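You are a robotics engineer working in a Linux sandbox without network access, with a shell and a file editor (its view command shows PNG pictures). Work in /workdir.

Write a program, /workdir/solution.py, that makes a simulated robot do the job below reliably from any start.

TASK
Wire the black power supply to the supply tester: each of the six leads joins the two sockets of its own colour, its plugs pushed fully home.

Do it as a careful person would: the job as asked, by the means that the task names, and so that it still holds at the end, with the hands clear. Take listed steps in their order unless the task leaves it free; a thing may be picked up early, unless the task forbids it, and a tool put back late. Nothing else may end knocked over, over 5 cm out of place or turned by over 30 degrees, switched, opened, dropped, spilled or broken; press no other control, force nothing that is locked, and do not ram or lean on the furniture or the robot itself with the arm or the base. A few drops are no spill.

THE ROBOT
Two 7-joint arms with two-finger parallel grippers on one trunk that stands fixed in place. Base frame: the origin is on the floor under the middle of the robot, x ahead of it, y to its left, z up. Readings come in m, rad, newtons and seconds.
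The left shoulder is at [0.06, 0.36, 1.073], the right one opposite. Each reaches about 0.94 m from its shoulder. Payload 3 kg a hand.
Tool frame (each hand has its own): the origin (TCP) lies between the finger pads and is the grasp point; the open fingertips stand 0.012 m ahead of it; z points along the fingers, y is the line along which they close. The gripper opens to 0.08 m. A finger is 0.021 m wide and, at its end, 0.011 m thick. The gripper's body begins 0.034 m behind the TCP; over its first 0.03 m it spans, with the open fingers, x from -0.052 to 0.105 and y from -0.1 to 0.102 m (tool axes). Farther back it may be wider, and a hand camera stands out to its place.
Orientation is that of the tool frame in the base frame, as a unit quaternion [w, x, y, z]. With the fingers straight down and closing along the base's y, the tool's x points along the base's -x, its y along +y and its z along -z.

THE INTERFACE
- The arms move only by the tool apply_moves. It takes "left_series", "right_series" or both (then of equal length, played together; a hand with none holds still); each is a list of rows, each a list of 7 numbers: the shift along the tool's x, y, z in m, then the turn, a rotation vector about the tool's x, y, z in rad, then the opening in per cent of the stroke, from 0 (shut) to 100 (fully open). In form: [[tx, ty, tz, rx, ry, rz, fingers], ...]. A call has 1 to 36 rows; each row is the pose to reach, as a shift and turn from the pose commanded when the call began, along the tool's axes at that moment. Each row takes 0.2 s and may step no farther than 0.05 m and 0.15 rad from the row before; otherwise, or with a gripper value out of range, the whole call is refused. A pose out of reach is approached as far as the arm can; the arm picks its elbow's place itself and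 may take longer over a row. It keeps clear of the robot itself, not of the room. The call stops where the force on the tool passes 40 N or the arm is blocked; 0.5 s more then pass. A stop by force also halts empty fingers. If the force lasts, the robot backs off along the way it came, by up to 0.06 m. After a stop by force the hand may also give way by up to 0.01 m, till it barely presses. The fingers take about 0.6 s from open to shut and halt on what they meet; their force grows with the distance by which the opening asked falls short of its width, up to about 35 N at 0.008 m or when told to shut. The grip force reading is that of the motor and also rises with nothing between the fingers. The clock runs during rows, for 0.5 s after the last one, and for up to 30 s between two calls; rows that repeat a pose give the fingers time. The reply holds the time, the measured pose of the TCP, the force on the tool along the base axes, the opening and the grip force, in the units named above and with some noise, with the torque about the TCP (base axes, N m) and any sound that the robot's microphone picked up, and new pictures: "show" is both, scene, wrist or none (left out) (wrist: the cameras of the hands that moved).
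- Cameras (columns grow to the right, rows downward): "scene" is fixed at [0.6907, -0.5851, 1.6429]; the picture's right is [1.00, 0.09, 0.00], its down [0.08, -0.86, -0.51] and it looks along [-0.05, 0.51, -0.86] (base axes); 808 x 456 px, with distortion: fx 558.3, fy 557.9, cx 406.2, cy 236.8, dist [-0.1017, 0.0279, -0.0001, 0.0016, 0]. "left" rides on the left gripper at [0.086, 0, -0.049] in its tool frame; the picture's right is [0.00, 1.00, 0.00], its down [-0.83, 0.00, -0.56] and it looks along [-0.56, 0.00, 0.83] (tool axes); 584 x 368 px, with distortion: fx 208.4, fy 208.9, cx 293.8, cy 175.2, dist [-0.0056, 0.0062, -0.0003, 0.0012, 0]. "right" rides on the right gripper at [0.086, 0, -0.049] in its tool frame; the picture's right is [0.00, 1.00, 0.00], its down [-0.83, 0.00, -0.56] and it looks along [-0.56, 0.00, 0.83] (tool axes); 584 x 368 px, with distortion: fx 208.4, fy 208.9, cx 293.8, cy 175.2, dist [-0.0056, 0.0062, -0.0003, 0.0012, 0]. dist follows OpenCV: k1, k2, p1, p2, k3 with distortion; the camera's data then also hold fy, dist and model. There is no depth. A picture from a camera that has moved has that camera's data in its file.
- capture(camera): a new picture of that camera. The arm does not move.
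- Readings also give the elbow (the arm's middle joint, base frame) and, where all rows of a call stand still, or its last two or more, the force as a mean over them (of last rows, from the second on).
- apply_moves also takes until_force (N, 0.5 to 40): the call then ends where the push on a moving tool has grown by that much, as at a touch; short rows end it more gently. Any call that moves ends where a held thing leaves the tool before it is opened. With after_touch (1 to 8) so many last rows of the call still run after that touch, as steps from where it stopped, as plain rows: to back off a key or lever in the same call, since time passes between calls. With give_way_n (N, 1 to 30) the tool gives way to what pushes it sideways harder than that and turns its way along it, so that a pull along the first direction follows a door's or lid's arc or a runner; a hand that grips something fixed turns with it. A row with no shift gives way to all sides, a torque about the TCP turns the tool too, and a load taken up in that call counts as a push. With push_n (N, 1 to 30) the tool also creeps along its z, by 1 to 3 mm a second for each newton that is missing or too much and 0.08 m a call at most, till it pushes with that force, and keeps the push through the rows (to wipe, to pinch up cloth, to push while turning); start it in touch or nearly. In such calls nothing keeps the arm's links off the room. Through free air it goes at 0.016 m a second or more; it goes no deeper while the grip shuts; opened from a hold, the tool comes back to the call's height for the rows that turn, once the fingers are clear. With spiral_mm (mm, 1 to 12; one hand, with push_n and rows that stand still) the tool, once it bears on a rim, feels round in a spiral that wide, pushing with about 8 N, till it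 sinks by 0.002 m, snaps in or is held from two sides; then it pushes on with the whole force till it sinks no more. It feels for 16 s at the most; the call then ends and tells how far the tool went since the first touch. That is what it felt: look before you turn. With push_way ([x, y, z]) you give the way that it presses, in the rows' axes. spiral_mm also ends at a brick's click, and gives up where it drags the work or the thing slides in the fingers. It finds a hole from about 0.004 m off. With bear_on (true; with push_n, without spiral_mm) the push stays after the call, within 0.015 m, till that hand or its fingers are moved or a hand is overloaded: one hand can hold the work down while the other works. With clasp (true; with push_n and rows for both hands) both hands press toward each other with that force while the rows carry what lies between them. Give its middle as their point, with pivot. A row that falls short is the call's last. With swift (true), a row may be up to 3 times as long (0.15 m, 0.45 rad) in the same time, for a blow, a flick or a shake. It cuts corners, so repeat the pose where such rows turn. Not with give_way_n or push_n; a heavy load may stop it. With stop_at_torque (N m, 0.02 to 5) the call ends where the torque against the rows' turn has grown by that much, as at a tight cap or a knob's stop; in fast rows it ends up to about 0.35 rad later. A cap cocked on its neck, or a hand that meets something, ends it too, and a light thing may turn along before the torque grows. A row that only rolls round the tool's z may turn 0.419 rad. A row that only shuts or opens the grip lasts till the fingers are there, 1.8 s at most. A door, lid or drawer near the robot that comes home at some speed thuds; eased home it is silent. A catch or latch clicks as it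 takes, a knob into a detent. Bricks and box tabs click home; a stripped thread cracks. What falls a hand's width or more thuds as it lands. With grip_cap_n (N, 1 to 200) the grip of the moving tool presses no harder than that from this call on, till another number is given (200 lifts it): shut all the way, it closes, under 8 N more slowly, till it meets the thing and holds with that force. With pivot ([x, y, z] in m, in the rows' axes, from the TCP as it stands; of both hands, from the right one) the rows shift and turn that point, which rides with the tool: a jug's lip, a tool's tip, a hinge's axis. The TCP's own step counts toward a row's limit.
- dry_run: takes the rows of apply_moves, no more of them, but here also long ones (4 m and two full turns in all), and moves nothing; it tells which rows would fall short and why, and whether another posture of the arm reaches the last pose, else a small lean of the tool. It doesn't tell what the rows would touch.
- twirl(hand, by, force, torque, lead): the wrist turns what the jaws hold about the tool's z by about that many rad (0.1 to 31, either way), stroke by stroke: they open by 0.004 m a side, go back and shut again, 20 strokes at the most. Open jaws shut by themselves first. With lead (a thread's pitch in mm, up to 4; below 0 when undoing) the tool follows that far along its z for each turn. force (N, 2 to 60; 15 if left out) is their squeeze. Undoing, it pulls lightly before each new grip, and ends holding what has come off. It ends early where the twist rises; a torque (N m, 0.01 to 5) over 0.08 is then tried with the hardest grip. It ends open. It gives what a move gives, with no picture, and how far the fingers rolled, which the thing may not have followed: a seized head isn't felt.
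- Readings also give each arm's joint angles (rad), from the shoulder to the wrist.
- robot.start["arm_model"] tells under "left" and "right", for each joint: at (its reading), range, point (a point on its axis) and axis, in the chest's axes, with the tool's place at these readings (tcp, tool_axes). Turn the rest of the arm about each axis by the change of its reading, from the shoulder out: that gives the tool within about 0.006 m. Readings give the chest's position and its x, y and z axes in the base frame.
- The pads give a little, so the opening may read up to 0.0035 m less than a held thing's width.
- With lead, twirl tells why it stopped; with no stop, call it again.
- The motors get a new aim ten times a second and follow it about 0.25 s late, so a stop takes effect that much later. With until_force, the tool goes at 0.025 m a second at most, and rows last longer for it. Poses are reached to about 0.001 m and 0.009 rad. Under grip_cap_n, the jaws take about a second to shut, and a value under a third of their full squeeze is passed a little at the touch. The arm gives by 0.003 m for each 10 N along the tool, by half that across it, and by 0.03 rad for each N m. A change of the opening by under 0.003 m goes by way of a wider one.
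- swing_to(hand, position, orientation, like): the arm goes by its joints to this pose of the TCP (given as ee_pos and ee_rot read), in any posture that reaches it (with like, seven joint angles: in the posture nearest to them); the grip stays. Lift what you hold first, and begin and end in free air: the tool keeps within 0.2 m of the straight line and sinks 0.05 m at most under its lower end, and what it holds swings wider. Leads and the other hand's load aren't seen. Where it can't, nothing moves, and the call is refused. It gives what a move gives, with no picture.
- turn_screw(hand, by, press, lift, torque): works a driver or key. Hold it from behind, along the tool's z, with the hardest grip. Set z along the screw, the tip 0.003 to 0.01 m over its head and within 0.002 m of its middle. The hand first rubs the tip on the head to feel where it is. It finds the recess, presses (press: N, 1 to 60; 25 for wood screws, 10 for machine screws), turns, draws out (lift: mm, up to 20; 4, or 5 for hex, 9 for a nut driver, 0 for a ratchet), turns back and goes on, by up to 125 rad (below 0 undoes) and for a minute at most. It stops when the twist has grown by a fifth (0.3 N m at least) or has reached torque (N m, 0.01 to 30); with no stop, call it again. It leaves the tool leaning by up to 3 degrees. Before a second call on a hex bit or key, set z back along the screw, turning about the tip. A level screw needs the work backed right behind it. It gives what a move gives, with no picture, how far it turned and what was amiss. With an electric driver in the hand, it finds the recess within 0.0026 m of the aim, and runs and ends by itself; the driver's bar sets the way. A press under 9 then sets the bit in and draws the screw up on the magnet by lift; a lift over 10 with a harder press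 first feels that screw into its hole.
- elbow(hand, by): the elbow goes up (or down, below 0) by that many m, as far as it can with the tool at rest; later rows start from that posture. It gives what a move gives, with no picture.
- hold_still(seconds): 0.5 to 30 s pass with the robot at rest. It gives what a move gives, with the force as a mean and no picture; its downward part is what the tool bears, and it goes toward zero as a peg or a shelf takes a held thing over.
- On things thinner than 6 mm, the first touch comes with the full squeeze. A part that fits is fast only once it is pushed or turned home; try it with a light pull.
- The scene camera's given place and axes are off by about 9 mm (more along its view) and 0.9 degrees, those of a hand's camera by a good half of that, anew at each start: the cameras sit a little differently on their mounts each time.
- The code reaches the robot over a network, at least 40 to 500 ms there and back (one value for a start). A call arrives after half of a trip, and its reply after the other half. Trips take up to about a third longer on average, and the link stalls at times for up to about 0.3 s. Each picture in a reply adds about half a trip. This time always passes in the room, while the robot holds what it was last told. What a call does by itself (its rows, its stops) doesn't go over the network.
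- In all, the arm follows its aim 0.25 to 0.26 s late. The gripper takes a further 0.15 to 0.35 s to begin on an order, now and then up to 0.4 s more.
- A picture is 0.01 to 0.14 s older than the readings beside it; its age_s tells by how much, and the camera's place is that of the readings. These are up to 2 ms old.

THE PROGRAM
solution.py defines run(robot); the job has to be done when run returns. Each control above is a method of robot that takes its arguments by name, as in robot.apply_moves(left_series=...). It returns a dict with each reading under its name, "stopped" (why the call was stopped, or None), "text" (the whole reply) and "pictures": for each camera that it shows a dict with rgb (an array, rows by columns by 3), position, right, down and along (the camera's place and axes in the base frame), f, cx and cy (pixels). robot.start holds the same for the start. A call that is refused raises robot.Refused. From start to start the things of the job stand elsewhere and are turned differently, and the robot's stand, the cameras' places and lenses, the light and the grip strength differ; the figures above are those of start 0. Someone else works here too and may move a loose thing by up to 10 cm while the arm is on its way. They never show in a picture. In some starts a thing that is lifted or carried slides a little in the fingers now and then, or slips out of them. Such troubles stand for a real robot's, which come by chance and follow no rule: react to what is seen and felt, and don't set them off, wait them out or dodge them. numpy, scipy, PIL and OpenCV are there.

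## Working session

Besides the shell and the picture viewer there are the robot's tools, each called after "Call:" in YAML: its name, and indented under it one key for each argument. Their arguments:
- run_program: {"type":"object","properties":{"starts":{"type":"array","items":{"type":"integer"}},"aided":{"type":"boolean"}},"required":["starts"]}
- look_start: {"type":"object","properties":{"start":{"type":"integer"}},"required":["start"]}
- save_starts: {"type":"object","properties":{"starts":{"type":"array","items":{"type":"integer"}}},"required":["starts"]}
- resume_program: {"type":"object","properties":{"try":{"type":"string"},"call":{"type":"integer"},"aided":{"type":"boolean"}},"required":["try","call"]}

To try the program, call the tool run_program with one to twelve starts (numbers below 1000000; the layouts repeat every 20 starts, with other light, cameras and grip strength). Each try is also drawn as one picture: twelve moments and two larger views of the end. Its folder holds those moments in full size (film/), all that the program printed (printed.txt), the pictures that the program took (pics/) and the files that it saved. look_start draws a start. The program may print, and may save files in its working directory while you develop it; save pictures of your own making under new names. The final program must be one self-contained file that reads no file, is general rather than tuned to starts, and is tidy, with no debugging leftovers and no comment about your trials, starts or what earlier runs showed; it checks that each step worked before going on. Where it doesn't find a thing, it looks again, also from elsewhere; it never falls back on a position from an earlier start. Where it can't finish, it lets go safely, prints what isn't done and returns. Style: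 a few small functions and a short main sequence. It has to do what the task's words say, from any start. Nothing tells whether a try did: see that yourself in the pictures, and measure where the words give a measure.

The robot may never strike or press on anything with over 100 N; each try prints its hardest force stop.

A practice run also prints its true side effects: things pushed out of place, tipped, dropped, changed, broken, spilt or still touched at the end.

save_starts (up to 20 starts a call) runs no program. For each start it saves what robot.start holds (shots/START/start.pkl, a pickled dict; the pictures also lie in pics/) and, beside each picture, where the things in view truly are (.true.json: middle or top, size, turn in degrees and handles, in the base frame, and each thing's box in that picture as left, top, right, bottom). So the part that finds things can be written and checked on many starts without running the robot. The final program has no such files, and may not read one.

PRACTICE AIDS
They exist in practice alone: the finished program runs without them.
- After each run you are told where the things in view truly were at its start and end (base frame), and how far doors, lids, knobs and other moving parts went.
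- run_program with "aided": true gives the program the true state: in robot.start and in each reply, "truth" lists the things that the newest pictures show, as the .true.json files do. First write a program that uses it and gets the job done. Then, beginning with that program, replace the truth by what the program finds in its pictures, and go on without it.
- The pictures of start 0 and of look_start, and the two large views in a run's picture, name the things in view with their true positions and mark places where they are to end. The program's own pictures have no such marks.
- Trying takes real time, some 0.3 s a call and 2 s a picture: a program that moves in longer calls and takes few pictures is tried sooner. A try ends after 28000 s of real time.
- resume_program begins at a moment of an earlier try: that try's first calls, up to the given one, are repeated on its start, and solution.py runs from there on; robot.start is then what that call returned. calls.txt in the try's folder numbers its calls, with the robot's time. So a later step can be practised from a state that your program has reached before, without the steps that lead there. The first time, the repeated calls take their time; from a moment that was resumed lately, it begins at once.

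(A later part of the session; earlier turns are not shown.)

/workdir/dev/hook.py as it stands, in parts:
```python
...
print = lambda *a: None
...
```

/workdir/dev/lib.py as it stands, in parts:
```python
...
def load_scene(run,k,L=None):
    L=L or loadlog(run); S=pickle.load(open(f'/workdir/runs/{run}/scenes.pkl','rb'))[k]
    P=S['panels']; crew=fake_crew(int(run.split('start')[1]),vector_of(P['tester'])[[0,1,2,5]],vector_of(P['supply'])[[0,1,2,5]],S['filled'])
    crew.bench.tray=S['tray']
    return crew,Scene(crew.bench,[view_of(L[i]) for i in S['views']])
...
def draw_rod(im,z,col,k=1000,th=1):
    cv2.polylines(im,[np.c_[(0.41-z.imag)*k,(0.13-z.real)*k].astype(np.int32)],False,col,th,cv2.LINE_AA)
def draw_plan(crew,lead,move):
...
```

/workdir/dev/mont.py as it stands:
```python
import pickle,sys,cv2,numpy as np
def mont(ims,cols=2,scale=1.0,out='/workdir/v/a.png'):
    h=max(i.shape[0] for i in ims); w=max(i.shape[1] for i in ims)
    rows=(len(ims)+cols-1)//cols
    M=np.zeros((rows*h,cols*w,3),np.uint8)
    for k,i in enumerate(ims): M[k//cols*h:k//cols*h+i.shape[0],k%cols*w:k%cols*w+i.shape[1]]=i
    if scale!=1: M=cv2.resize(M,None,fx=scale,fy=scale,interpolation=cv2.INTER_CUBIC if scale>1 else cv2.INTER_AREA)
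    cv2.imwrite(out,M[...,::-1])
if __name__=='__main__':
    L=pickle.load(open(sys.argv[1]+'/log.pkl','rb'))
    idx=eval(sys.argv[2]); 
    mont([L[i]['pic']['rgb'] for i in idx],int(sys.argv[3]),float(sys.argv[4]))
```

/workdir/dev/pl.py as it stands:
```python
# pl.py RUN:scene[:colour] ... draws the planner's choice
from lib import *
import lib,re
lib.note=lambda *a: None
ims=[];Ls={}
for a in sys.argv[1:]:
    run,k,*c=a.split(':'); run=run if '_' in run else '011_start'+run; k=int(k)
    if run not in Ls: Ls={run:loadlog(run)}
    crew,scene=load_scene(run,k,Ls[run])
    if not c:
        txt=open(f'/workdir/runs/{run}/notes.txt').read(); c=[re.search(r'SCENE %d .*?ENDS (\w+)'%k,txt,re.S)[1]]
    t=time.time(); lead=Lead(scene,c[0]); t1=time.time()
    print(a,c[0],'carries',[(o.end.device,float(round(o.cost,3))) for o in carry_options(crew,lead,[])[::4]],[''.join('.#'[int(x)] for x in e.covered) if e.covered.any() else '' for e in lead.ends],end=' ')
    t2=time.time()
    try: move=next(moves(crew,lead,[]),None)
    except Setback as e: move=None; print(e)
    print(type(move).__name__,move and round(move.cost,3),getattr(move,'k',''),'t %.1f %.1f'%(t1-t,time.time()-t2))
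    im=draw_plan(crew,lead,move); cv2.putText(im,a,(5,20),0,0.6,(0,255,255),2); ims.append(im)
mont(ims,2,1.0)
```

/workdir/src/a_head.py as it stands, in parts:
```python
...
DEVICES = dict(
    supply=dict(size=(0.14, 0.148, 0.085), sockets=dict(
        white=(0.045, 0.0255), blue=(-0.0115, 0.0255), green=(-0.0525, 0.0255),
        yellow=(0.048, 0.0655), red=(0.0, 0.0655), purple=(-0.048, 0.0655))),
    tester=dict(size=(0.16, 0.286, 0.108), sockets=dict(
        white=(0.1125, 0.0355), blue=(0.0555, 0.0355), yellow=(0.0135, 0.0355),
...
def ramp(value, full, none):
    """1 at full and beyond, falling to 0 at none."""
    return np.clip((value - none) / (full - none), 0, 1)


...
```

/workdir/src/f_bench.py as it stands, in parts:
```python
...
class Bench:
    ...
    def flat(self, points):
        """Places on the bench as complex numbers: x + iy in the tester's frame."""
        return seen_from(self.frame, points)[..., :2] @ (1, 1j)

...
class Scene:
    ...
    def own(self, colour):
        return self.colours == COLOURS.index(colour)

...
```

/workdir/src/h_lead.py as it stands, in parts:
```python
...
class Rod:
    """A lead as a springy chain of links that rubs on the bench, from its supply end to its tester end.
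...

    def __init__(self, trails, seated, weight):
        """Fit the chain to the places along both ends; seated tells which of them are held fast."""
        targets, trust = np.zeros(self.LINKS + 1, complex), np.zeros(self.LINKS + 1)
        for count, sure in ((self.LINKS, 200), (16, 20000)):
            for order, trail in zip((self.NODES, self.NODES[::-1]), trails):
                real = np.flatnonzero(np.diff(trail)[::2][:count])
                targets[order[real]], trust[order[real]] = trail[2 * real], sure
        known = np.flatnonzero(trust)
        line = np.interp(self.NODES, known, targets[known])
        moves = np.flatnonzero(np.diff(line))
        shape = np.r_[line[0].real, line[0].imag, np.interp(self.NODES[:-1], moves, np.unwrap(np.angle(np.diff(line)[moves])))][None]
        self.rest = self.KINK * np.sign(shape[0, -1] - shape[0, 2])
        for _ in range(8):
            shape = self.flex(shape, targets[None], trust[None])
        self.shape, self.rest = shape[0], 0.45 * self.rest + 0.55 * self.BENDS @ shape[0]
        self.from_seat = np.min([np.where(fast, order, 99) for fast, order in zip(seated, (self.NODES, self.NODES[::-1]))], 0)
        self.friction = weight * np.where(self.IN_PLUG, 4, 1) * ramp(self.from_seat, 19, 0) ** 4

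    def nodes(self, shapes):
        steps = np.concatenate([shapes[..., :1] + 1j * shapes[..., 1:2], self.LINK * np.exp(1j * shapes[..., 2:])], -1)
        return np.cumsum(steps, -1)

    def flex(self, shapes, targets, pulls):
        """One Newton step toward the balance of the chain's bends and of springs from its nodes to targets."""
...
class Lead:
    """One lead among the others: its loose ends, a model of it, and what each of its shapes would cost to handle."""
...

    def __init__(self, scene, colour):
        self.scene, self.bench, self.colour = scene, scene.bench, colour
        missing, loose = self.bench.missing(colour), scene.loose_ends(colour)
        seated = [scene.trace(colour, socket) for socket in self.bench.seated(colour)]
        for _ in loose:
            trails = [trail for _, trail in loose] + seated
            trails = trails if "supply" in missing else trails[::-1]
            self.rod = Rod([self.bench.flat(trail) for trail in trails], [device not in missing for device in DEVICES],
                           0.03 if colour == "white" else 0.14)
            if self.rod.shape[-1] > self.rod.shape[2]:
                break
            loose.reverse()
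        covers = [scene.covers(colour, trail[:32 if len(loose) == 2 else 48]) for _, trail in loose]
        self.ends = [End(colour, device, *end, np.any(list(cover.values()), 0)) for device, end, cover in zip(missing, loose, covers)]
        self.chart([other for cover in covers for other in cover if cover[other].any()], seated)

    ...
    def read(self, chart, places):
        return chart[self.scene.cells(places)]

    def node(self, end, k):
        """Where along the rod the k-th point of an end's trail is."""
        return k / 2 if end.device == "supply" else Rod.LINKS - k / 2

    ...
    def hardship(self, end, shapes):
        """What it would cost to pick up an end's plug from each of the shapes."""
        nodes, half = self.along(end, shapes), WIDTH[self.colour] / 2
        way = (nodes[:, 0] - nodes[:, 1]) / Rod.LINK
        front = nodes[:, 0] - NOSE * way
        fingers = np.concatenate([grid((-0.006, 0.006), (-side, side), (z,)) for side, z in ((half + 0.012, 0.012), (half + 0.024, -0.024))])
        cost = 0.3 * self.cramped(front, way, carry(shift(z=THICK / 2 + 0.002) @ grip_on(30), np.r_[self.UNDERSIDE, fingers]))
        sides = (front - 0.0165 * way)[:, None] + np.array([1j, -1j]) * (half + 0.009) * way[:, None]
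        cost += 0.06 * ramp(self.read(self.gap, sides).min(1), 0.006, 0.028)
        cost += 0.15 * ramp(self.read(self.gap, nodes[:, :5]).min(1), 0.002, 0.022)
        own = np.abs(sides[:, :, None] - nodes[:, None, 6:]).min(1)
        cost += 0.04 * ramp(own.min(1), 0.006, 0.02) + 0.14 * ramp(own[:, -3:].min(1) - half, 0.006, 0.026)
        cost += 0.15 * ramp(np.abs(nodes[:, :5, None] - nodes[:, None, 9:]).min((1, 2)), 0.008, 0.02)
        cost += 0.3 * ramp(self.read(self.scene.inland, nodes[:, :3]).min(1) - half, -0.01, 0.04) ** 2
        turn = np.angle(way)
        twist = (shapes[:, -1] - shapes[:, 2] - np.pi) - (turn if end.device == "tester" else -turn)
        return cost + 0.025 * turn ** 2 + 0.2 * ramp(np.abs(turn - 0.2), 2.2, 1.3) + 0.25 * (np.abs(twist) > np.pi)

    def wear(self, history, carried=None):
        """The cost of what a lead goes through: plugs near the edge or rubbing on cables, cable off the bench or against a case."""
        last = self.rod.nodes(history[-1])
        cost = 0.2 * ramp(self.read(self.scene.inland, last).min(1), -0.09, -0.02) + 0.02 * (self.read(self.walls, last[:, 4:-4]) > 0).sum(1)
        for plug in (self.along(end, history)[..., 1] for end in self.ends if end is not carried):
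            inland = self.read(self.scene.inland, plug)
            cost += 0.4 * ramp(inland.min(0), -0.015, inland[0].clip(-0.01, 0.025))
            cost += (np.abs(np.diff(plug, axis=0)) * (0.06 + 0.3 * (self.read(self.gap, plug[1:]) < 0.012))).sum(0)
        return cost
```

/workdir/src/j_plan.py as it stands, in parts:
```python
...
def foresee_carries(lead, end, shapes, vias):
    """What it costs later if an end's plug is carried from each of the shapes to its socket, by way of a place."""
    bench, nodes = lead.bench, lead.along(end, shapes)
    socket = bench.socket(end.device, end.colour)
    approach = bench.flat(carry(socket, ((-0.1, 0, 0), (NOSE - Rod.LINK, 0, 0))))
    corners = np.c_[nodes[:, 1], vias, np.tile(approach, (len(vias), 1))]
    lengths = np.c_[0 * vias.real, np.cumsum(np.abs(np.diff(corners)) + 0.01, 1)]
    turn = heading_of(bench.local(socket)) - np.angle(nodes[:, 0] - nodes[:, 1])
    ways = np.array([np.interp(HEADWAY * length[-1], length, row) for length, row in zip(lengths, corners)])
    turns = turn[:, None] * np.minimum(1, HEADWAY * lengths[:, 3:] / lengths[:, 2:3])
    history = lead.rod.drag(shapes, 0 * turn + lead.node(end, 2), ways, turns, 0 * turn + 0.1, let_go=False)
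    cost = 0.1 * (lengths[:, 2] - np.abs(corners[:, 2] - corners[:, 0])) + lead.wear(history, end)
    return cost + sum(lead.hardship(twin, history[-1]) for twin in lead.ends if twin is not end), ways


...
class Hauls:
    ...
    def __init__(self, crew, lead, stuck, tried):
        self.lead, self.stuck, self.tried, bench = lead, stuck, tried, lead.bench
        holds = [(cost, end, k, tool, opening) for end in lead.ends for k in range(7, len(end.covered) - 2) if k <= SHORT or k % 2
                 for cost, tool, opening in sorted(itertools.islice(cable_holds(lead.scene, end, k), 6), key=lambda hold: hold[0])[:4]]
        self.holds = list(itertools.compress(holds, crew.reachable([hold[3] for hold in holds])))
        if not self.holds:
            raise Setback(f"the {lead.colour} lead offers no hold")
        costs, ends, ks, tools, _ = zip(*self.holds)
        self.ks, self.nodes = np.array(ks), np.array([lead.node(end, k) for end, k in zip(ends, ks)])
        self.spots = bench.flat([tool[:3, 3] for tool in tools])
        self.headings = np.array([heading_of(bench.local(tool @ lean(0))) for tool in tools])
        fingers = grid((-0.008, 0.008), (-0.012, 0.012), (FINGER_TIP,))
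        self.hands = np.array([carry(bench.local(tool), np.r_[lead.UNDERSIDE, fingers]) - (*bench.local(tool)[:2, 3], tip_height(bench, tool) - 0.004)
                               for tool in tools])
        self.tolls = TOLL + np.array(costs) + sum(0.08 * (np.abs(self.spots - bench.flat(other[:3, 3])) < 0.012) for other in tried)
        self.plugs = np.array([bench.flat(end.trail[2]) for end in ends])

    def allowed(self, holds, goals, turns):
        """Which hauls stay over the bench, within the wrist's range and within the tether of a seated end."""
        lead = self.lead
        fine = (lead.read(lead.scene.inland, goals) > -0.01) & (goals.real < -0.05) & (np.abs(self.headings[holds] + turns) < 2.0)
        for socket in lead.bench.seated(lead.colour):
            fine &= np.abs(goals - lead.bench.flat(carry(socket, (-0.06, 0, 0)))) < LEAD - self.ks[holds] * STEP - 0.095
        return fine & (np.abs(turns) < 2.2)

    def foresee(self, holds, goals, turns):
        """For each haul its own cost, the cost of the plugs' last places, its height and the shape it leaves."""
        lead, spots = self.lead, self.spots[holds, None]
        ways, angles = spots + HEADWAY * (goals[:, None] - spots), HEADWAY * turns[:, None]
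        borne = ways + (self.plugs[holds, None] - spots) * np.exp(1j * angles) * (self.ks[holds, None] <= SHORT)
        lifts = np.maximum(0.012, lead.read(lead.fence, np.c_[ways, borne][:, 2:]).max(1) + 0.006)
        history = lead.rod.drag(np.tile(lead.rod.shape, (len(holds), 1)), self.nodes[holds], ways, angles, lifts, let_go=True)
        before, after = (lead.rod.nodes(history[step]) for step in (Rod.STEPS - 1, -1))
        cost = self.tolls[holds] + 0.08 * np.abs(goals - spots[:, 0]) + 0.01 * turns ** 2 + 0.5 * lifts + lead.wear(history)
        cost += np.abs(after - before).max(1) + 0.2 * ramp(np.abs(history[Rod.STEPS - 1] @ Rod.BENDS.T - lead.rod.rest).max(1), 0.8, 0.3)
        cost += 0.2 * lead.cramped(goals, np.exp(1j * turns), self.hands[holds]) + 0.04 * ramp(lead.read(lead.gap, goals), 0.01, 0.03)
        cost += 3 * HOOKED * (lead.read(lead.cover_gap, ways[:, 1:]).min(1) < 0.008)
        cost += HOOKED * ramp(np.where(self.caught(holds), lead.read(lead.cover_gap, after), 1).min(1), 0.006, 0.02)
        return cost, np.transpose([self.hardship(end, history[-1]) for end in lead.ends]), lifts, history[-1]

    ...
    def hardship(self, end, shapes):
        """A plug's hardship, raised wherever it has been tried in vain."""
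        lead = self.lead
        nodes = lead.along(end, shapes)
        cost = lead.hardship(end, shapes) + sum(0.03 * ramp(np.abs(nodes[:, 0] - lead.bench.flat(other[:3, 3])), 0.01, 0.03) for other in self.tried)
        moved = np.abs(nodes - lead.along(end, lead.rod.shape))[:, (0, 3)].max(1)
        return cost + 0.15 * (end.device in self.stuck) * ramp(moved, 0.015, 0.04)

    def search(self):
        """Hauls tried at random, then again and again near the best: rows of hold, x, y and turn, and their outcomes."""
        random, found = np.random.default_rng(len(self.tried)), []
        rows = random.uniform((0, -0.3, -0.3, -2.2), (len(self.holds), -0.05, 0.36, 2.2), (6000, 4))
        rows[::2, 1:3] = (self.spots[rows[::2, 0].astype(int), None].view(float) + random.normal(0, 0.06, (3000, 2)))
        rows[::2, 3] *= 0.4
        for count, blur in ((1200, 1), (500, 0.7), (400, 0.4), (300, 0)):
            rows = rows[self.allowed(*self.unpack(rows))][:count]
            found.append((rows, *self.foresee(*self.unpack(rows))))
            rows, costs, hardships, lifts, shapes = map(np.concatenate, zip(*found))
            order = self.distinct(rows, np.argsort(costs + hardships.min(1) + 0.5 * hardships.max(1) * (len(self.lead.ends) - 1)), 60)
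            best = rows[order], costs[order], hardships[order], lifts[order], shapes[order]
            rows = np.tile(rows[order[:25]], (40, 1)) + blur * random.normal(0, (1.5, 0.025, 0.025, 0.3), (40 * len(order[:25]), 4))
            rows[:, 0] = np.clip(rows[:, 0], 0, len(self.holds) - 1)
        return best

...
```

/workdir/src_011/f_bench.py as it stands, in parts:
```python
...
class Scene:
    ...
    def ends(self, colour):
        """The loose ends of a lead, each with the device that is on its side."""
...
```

View /workdir/v/a.png

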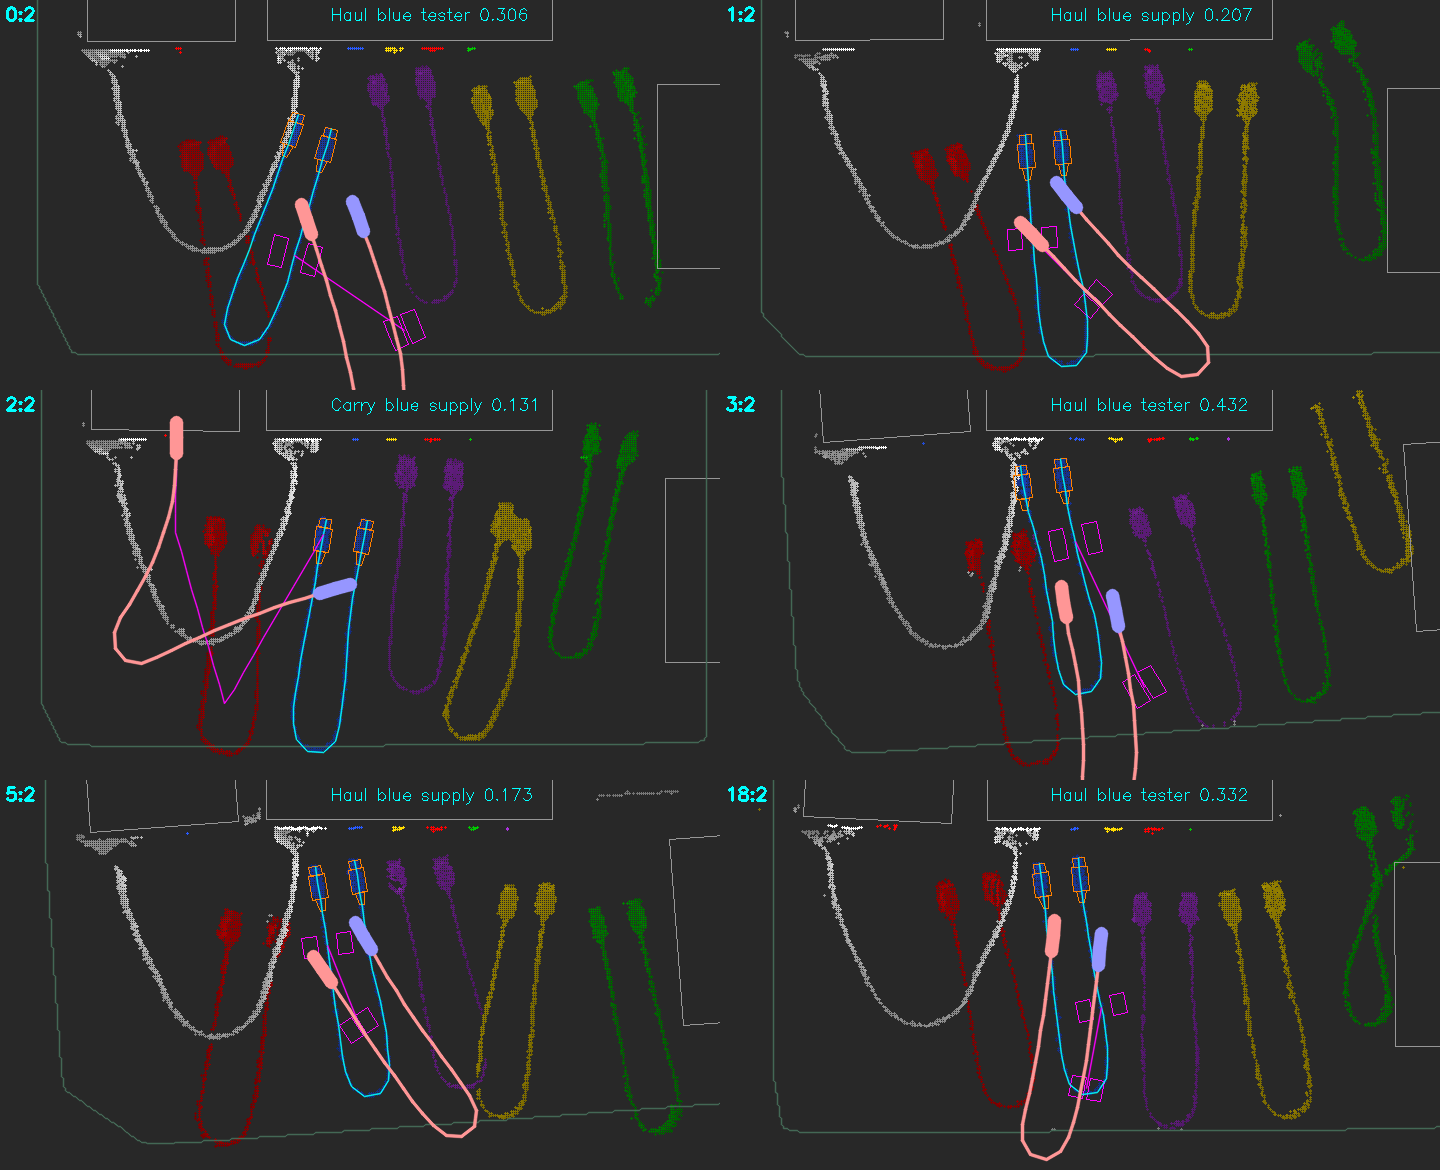

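```bash
cd /workdir/dev; cat > t35.py <<'E'
from lib import *
import lib
lib.note=lambda *a: None
ims=[]
for run,k,c,e in (('011_start1',2,'blue',1),('011_start5',2,'blue',1),('011_start1',0,'white',0),('011_start1',0,'blue',1)):
    crew,scene=load_scene(run,k); lead=Lead(scene,c); end=lead.ends[e]; rod=lead.rod
    H=[]; d=rod.drag; rod.drag=lambda *a,**k:(H.append(d(*a,**k)),H[-1])[1]
    costs,ways=foresee_carries(lead,end,np.tile(rod.shape,(DETOURS.size,1)),DETOURS.ravel()); rod.drag=d
    print((costs.reshape(DETOURS.shape)[::-2,::-2]*100).astype(int))
    im=draw_plan(crew,lead,None).copy(); full=np.zeros((610,820,3),np.uint8); full[90:480,:720]=im
    for n in range(0,DETOURS.size,7):
        z=rod.nodes(H[0][-1][n]); draw_rod(full,z,(255,150,150)); draw_rod(full,z[:3] if e else z[-3:],(150,255,150),th=4)
    ims.append(full[90:480,:720])
mont(ims,2,1.)
E
python3 t35.py
```

```text
[[ 52  58  56  54  53  54  55  57  58]
 [ 51  57  56  55  54  54  55  57  59]
 [ 53  57  56  55  53  54  55  57  59]
 [ 58  58  58  55  58  57  56  57  59]
 [ 59  62  61  62  61  60  59  59  59]
 [ 65  68  94 110  57  62  62  62  64]]
[[ 58  58  56  53  53  54  58  68  72]
 [ 62  57  57  56  53  54  59  66  72]
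 [ 65  57  58  57  56  54  58  65  74]
 [ 67  60  58  59  56  57  56  63  75]
 [ 68  61  65  59  61  58  59  58  75]
 [ 69  68  95 104  64  63  58  61  68]]
[[ 65  62  47  37  56  66  72  68  74]
 [ 66  54  51  46  50  47  60  59  66]
 [ 66  53  37  54  52  60  63  70  67]
 [ 52  48  48  50  53  63  65  71  69]
 [ 56  44  62  73  62  73  78  94 102]
 [ 80  96  92  96  86  99  99 103 106]]
[[ 37  35  39  33  31  32  33  35  41]
 [ 39  35  34  33  32  32  33  35  38]
 [ 44  36  35  34  36  36  36  36  37]
 [ 50  37  36  38  52  45  40  40  38]
 [ 45  47  48  55  61  60  54  48  44]
 [ 44  62  92 111  57  62  61  62  63]]
```

View /workdir/v/a.png

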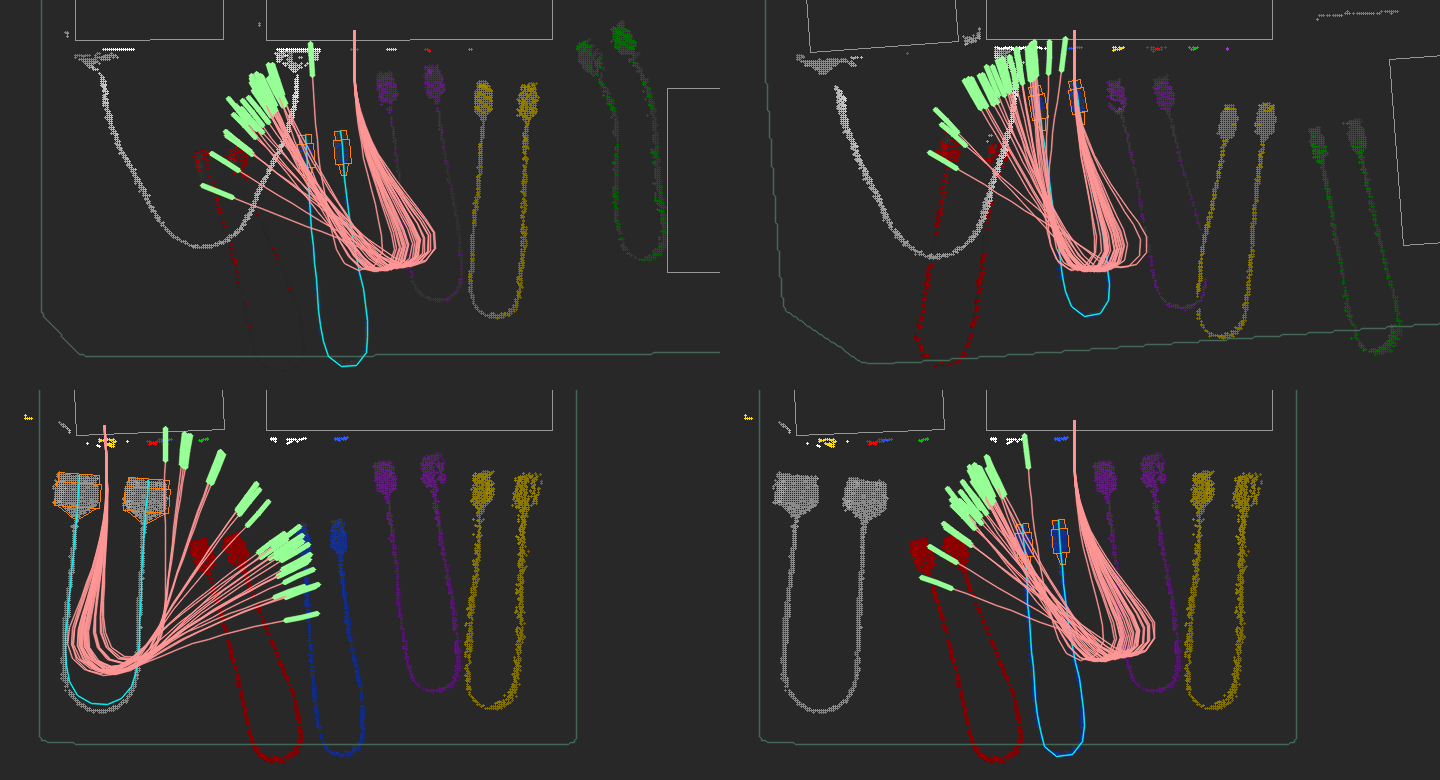

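```bash
cd /workdir/dev; python3 - <<'E'
import pickle,glob
for f in sorted(glob.glob('/workdir/cache/*.pkl')):
    C=pickle.load(open(f,'rb')); print(f.split('start')[1][:-4],' '.join('%d%s%s'%(k,(C[k]['colour'] or '-')[0],"'"*sum(c==C[k]['colour'] for d,c in C[k]['filled'])) for k in C))
E
timeout 560 python3 pl.py 0:9 1:4 2:4 18:4 19:5 13:7 3:5 4:5
```

```text
0 0w 1w' 2b 3b 4b 5b 6b 7b 8b' 9g 10g 11g 12g 13g 14g 15g 16g 17g 18g 19g 20g 21g 22g'
1 0w 1w' 2b 3b' 4g 5g 6g 7g' 8y 9y' 10y' 11y' 12y' 13y' 14p 15p 16p' 17p' 18r 19r 20r 21r' 22r' 23-
13 0w 1w' 2w' 3b 4b 5b 6b 7b' 8g 9g 10g 11g' 12g' 13g' 14g' 15g' 16g' 17g' 18g' 19g' 20g' 21g'
14 0w 1w 2w' 3b 4b' 5b' 6b' 7b' 8g 9g 10g 11g 12g' 13y 14y' 15y' 16p 17p 18p 19p' 20p' 21r 22r 23r' 24r' 25r'
16 0w 1w' 2b 3b 4b' 5b' 6g 7g 8g 9g' 10y 11y 12y' 13y' 14y' 15g 16g 17g 18g 19g 20g 21g 22g 23g 24g 25g' 26g' 27y' 28y' 29y' 30p
18 0w 1w' 2b 3b 4b' 5g 6g 7g 8g' 9y 10y' 11y' 12p 13p 14p' 15r 16r 17r 18r' 19-
19 0w 1w' 2b 3b 4b' 5b' 6g 7g 8g 9g 10g' 11g' 12g' 13g' 14y 15y 16y' 17y' 18y' 19y' 20y' 21y' 22p 23p 24p 25p' 26p' 27p' 28p'
2 0w 1w' 2b 3b' 4g 5g 6g' 7g' 8y 9y 10y 11y 12y' 13p 14p 15p' 16p' 17r 18r 19r 20r' 21r' 22-
3 0w 1w' 2b 3b 4b 5b 6b' 7g 8g' 9y 10y 11y 12y 13y' 14y' 15p 16p 17p 18p 19p 20p 21p' 22p' 23r 24r 25r 26r 27r 28r' 29-
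4 0w 1w' 2b 3b 4b' 5b' 6g 7g 8g 9g 10g 11g 12g 13g 14g 15g 16g 17g 18g 19g' 20g' 21g' 22g' 23g' 24y 25y 26y 27y
5 0w 1w' 2b 3b' 4b' 5g 6g 7g 8g' 9y 10y' 11y' 12y' 13y' 14y' 15y' 16y' 17p 18p 19p 20p' 21r 22r 23r 24r 25r'
7 0w 1w' 2b 3b 4b' 5g 6g 7g' 8y 9y 10y' 11p 12p 13p 14p 15p 16p 17p 18p 19r 20r 21r 22r 23r 24r' 25r' 26r' 27p
0:9 green carries [] ['', ''] Haul 0.585 23 t 1.6 4.5
1:4 green carries [] ['', ''] Haul 0.445 15 t 1.1 4.2
2:4 green carries [] ['', ''] Haul 0.402 15 t 1.0 4.5
18:4 blue carries [('tester', 0.002)] [''] Carry 0.002  t 0.7 0.2
19:5 blue carries [('tester', 0.002)] [''] Carry 0.002  t 1.0 0.2
13:7 blue carries [('supply', 0.002)] [''] Carry 0.002  t 0.7 0.2
3:5 blue carries [('supply', 0.059), ('supply', 0.071)] ['', ''] Carry 0.059  t 1.2 0.4
4:5 blue carries [('tester', 0.002)] [''] Carry 0.002  t 0.7 0.2
```

```bash
cd /workdir/dev; timeout 560 python3 pl.py 0:9 1:4 2:4 18:5 19:6 13:8 3:7 4:6
```

```text
0:9 green carries [] ['', ''] Haul 0.585 23 t 1.5 4.6
1:4 green carries [] ['', ''] Haul 0.445 15 t 1.1 4.2
2:4 green carries [] ['', ''] Haul 0.402 15 t 1.0 4.7
18:5 green carries [] ['', ''] Haul 0.461 25 t 1.1 4.4
19:6 green carries [] ['', ''] Haul 0.405 29 t 2.9 4.4
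13:8 green carries [] ['', ''] Haul 0.488 17 t 1.1 4.5
3:7 green carries [('supply', 0.292), ('supply', 0.391)] ['', ''] Carry 0.292  t 1.3 4.8
4:6 green carries [] ['..#.............................', '.................##.............'] Haul 0.372 27 t 1.1 4.6
```

View /workdir/v/a.png

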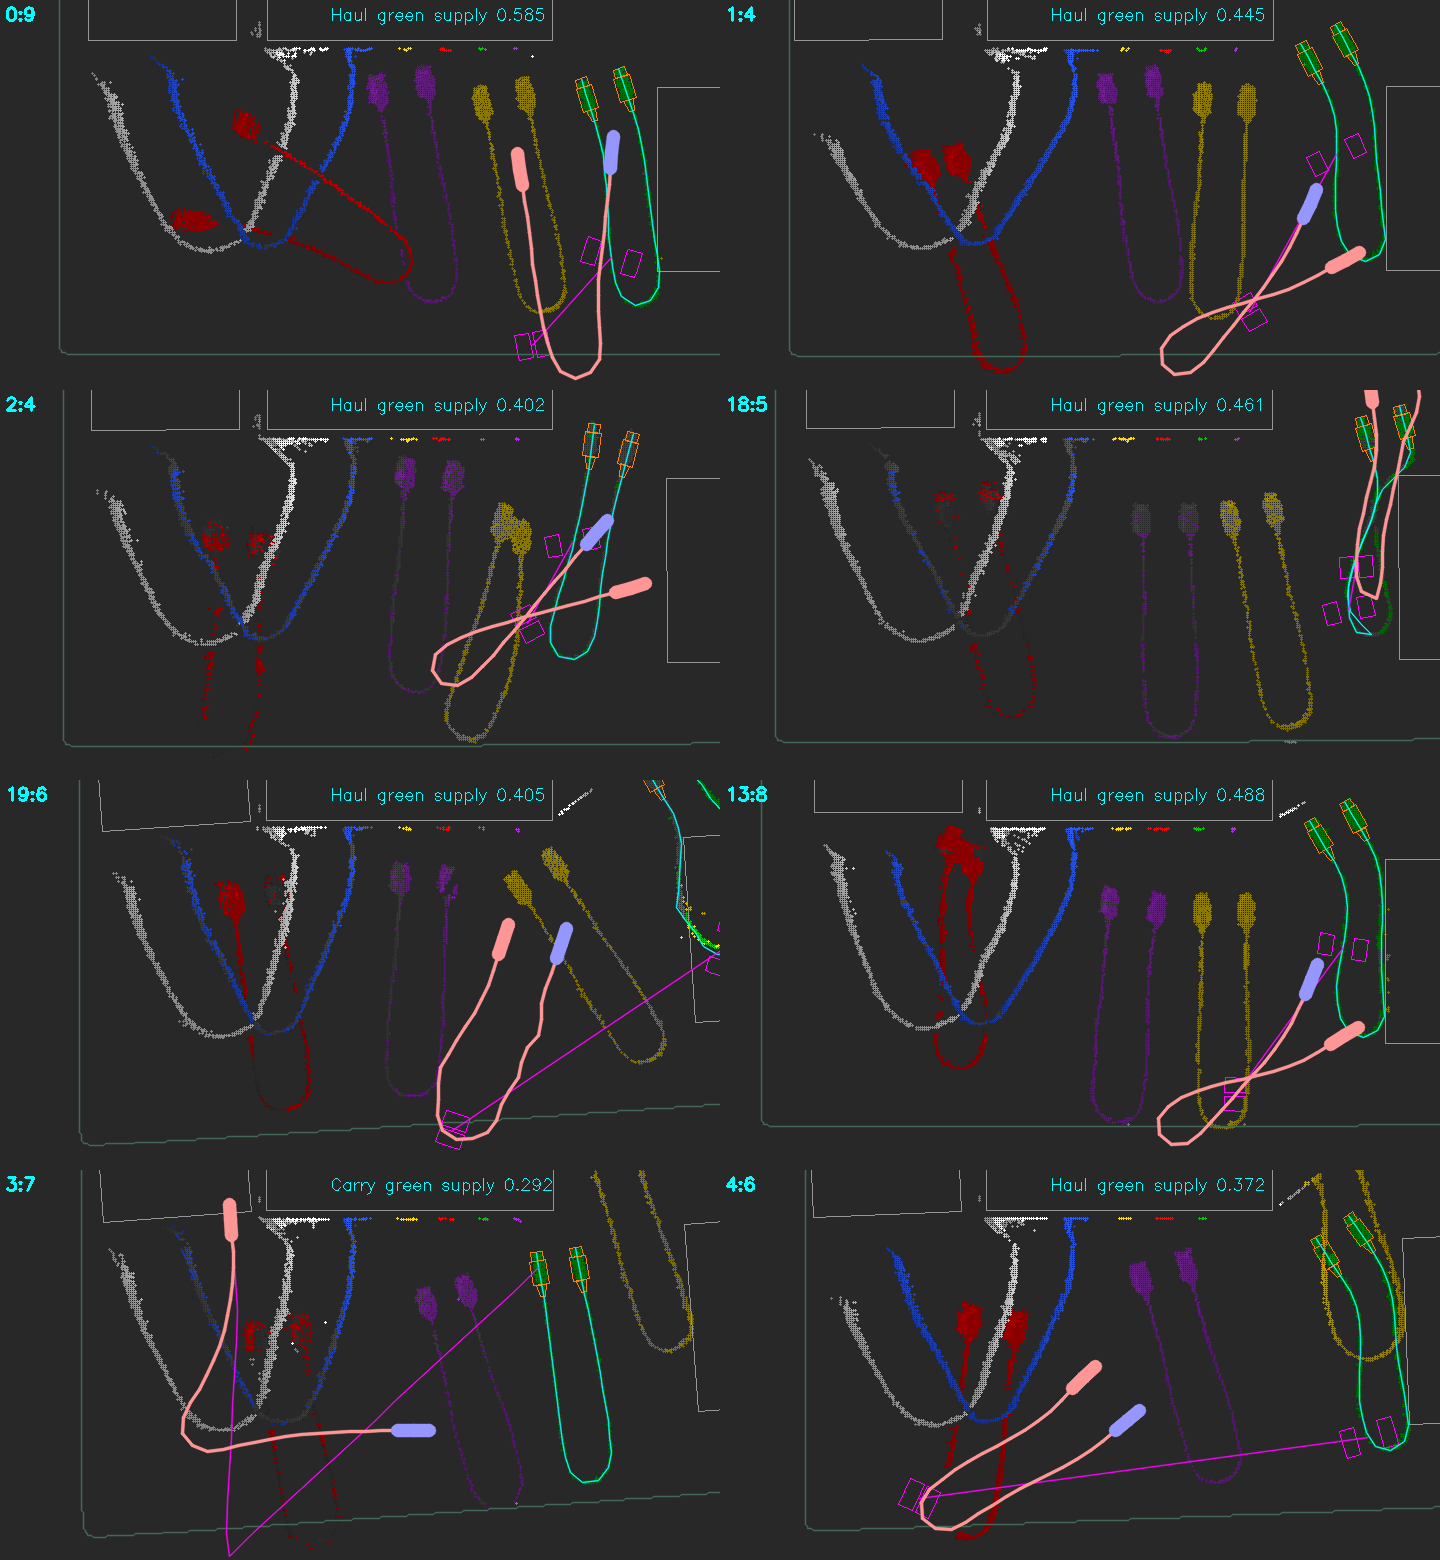

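```bash
cd /workdir/src; python3 - <<'E'
s=open('h_lead.py').read()
a=s.index('    def __init__(self, trails'); b=s.index('    def nodes(self')
s=s[:a]+'''    def __init__(self, trails, cloud, seated, weight):
        """Fit the chain to the trails from both ends and to a cloud of places; seated tells which ends are held fast."""
        targets, trust = np.zeros(self.LINKS + 1, complex), np.zeros(self.LINKS + 1)
        for count, sure in ((self.LINKS, 50), (16, 1000), (4, 1e5)):
            for order, trail in zip((self.NODES, self.NODES[::-1]), trails):
                real = np.flatnonzero(np.diff(trail)[::2][:count])
                targets[order[real]], trust[order[real]] = trail[2 * real], sure
        known = np.flatnonzero(trust)
        line = np.interp(self.NODES, known, targets[known])
        moves = np.flatnonzero(np.diff(line))
        shape = np.r_[line[0].real, line[0].imag, np.interp(self.NODES[:-1], moves, np.unwrap(np.angle(np.diff(line)[moves])))][None]
        self.rest = self.KINK * np.sign(shape[0, -1] - shape[0, 2])
        for k in range(24):
            claims = np.exp(-(np.abs(cloud[:, None] - self.nodes(shape)) / 0.012) ** 2)
            claims *= 300 * (k > 5) / (claims.sum(1, keepdims=True) + 1e-4)
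            pulls = trust + claims.sum(0) + 1e-3
            shape = self.flex(shape, ((trust * targets + cloud @ claims) / pulls)[None], pulls[None])
        self.shape, self.rest = shape[0], 0.45 * self.rest + 0.55 * self.BENDS @ shape[0]
        self.from_seat = np.min([np.where(fast, order, 99) for fast, order in zip(seated, (self.NODES, self.NODES[::-1]))], 0)
        self.friction = weight * np.where(self.IN_PLUG, 4, 1) * ramp(self.from_seat, 19, 0) ** 4

'''+s[b:]
s=s.replace('''            self.rod = Rod([self.bench.flat(trail) for trail in trails], [device not in missing for device in DEVICES],
                           0.03 if colour == "white" else 0.14)''','''            self.rod = Rod([self.bench.flat(trail) for trail in trails], np.unique(scene.places[scene.own(colour)].round(4)),
                           [device not in missing for device in DEVICES], 0.03 if colour == "white" else 0.14)''')
s=s.replace('''        cost += 0.15 * ramp(np.abs(nodes[:, :5, None] - nodes[:, None, 9:]).min((1, 2)), 0.008, 0.02)
''','''        cost += 0.15 * ramp(np.abs(nodes[:, :, None] - nodes[:, None])[:, self.APART].min(1), 0.008, 0.02)
''')
s=s.replace('''
    def __init__(self, scene, colour):''','''    APART = Rod.NODES[:, None] > Rod.NODES + 6  # pairs of nodes that only meet where the lead crosses itself

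    def __init__(self, scene, colour):''')
s=s.replace("0.025 * turn ** 2 + 0.2 * ramp(np.abs(turn - 0.2), 2.2, 1.3)","0.015 * turn ** 2 + 0.2 * ramp(np.abs(turn - 0.1), 2.3, 1.6)")
s=s.replace("(0.06 + 0.3 * (self.read","(0.04 + 0.15 * (self.read")
open('h_lead.py','w').write(s)
s=open('j_plan.py').read()
s=s.replace('''        costs, ends, ks, tools, _ = zip(*self.holds)
        self.ks, self.nodes = np.array(ks), np.array([lead.node(end, k) for end, k in zip(ends, ks)])
        self.spots = bench.flat([tool[:3, 3] for tool in tools])
''','''        costs, ends, ks, tools, _ = zip(*self.holds)
        self.ks, self.spots = np.array(ks), bench.flat([tool[:3, 3] for tool in tools])
        halves = np.arange(0, Rod.LINKS, 0.5)
        places = np.interp(halves, Rod.NODES, lead.rod.nodes(lead.rod.shape))
        self.nodes = np.array([halves[np.argmin(np.abs(places - bench.flat(end.trail[k])) + 0.0005 * np.abs(halves - lead.node(end, k)))]
                               for end, k in zip(ends, ks)])
''')
s=s.replace("0.08 * np.abs(goals - spots[:, 0])","0.04 * np.abs(goals - spots[:, 0])")
s=s.replace("costs + hardships.min(1) + 0.5 * hardships.max(1) * (len(self.lead.ends) - 1)","costs + hardships.min(1) + 0.15 * hardships.max(1) * (len(self.lead.ends) - 1)")
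s=s.replace("return cost + 0.15 * (end.device in self.stuck) * ramp(moved, 0.015, 0.04)","return 2 * (cost + 0.15 * (end.device in self.stuck) * ramp(moved, 0.015, 0.04))")
s=s.replace("lead.scene.inland, goals) > -0.01","lead.scene.inland, goals) > 0")
s=s.replace("cost = 0.1 * (lengths[:, 2]","cost = 0.06 * (lengths[:, 2]")
open('j_plan.py','w').write(s)
E
cd ../dev; timeout 560 python3 pl.py 0:9 1:4 2:4 18:5 19:6 13:8 3:7 4:6
```

```text
0:9 green carries [] ['', ''] Haul 0.485 8 t 1.5 5.0
1:4 green carries [] ['', ''] Haul 0.271 25 t 1.0 4.4
2:4 green carries [] ['', ''] Haul 0.41 25 t 1.1 4.6
18:5 green carries [] ['', ''] Haul 0.539 21 t 1.1 4.6
19:6 green carries [] ['', ''] Haul 0.405 23 t 2.5 4.4
13:8 green carries [] ['', ''] Haul 0.394 25 t 1.0 4.4
3:7 green carries [('supply', 0.15), ('supply', 0.277)] ['', ''] Carry 0.15  t 1.3 4.6
4:6 green carries [] ['..#.............................', '.................##.............'] Haul 0.231 25 t 1.1 4.4
```

View /workdir/v/a.png

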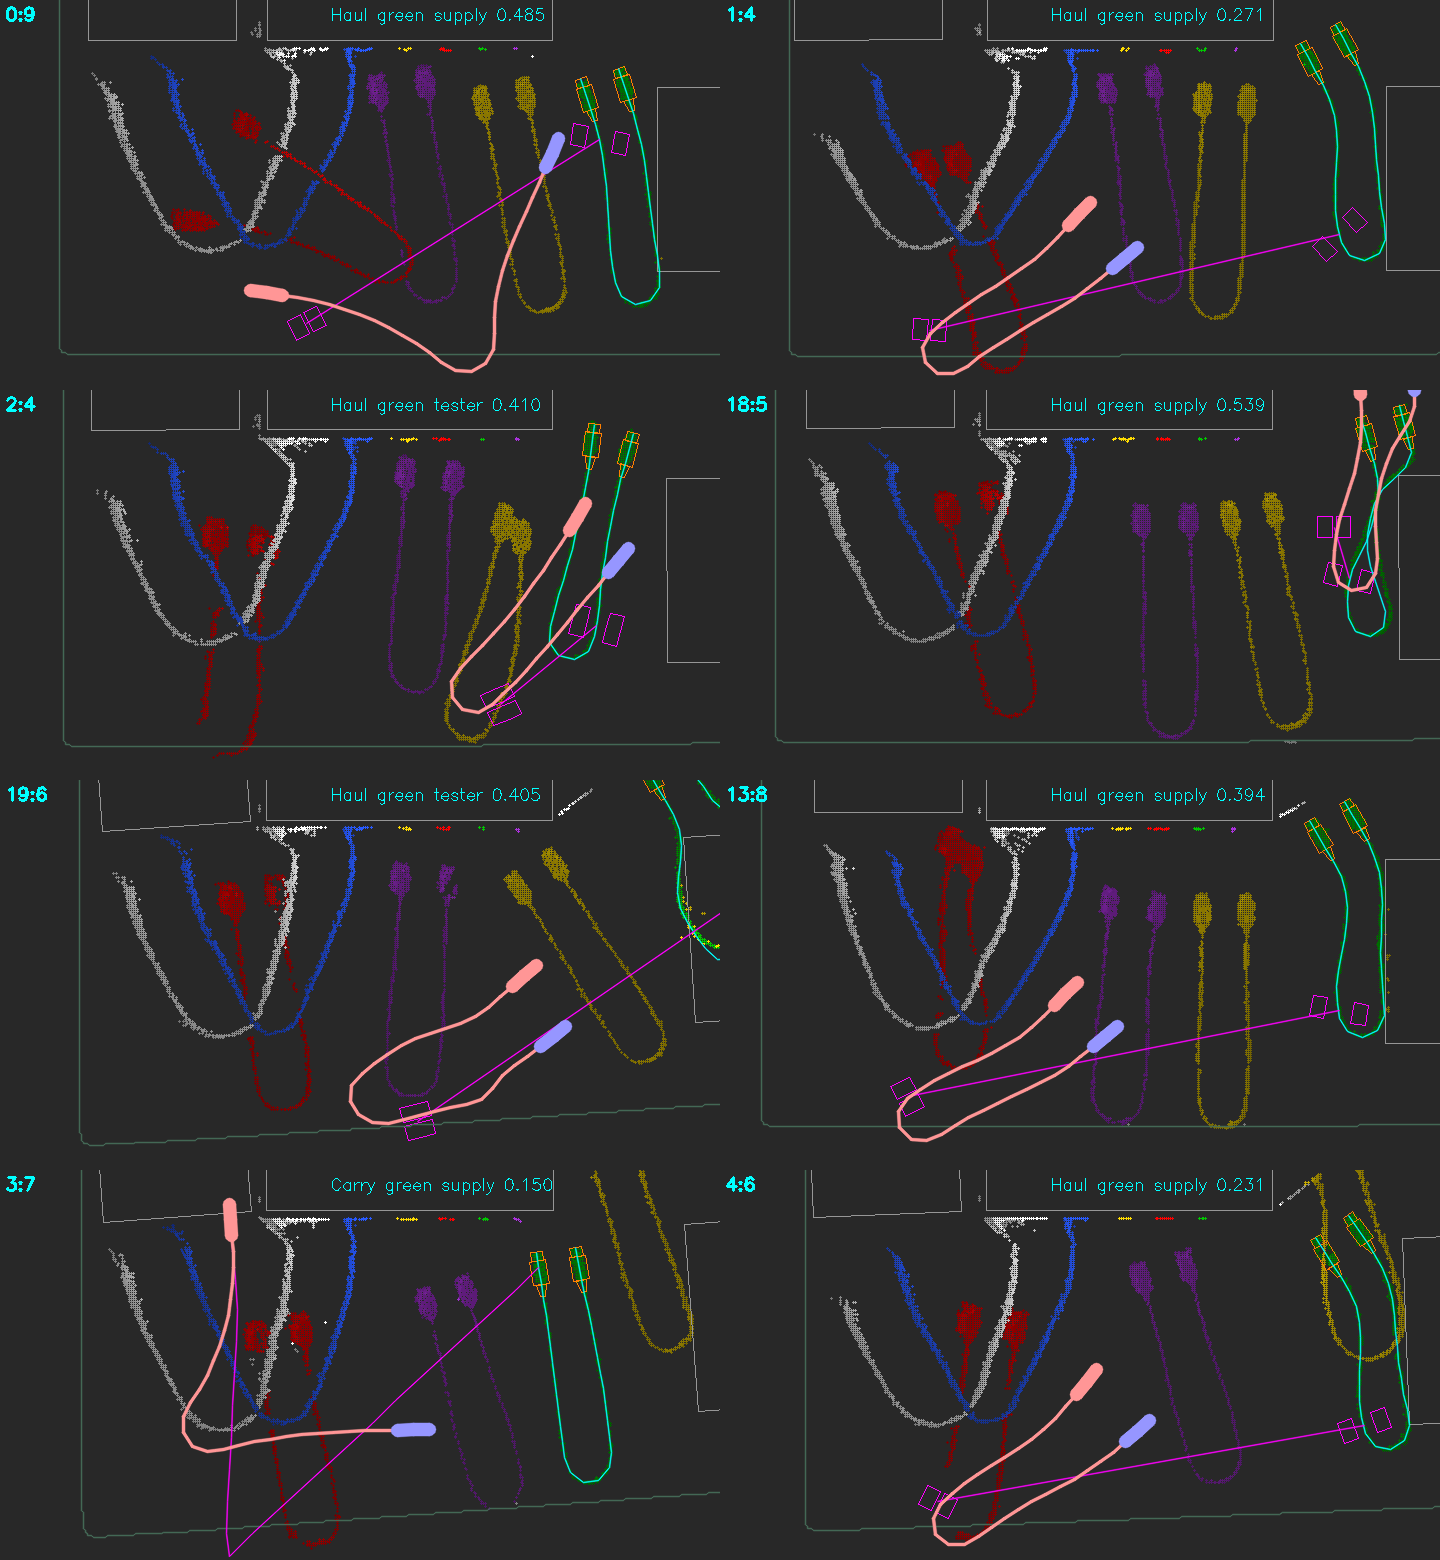

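```bash
cd /workdir/src; python3 - <<'E'
s=open('h_lead.py').read()
s=s.replace("-0.01, 0.04) ** 2\n","-0.01, 0.04) ** 2 + 0.3 * ramp(front.real, 0.0, -0.06)\n")
open('h_lead.py','w').write(s)
E
cd ../dev; timeout 560 python3 pl.py 1:8 5:9 19:14 2:8 1:14 18:12 5:17 3:15
```

```text
1:8 yellow carries [('tester', 0.531), ('tester', 0.544)] ['', ''] Haul 0.307 10 t 1.7 5.3
5:9 yellow carries [('supply', 0.161), ('supply', 0.258), ('tester', 0.626), ('tester', 0.638)] ['', ''] Carry 0.161  t 1.2 5.4
19:14 yellow carries [] ['', ''] Haul 0.467 15 t 1.4 6.5
2:8 yellow carries [] ['', ''] Haul 0.387 11 t 1.2 5.5
1:14 purple carries [] ['.###.....##.....................', '........#.......................'] Haul 0.181 15 t 3.6 5.2
18:12 purple carries [] ['#...............................', '#...............................'] Haul 0.162 15 t 1.0 5.4
5:17 purple carries [] ['..............###..#.......#', '...................#............'] Haul 0.219 21 t 1.7 5.3
3:15 purple carries [] ['.....##.........................', '.##.............................'] Haul 0.183 19 t 2.3 4.7
```

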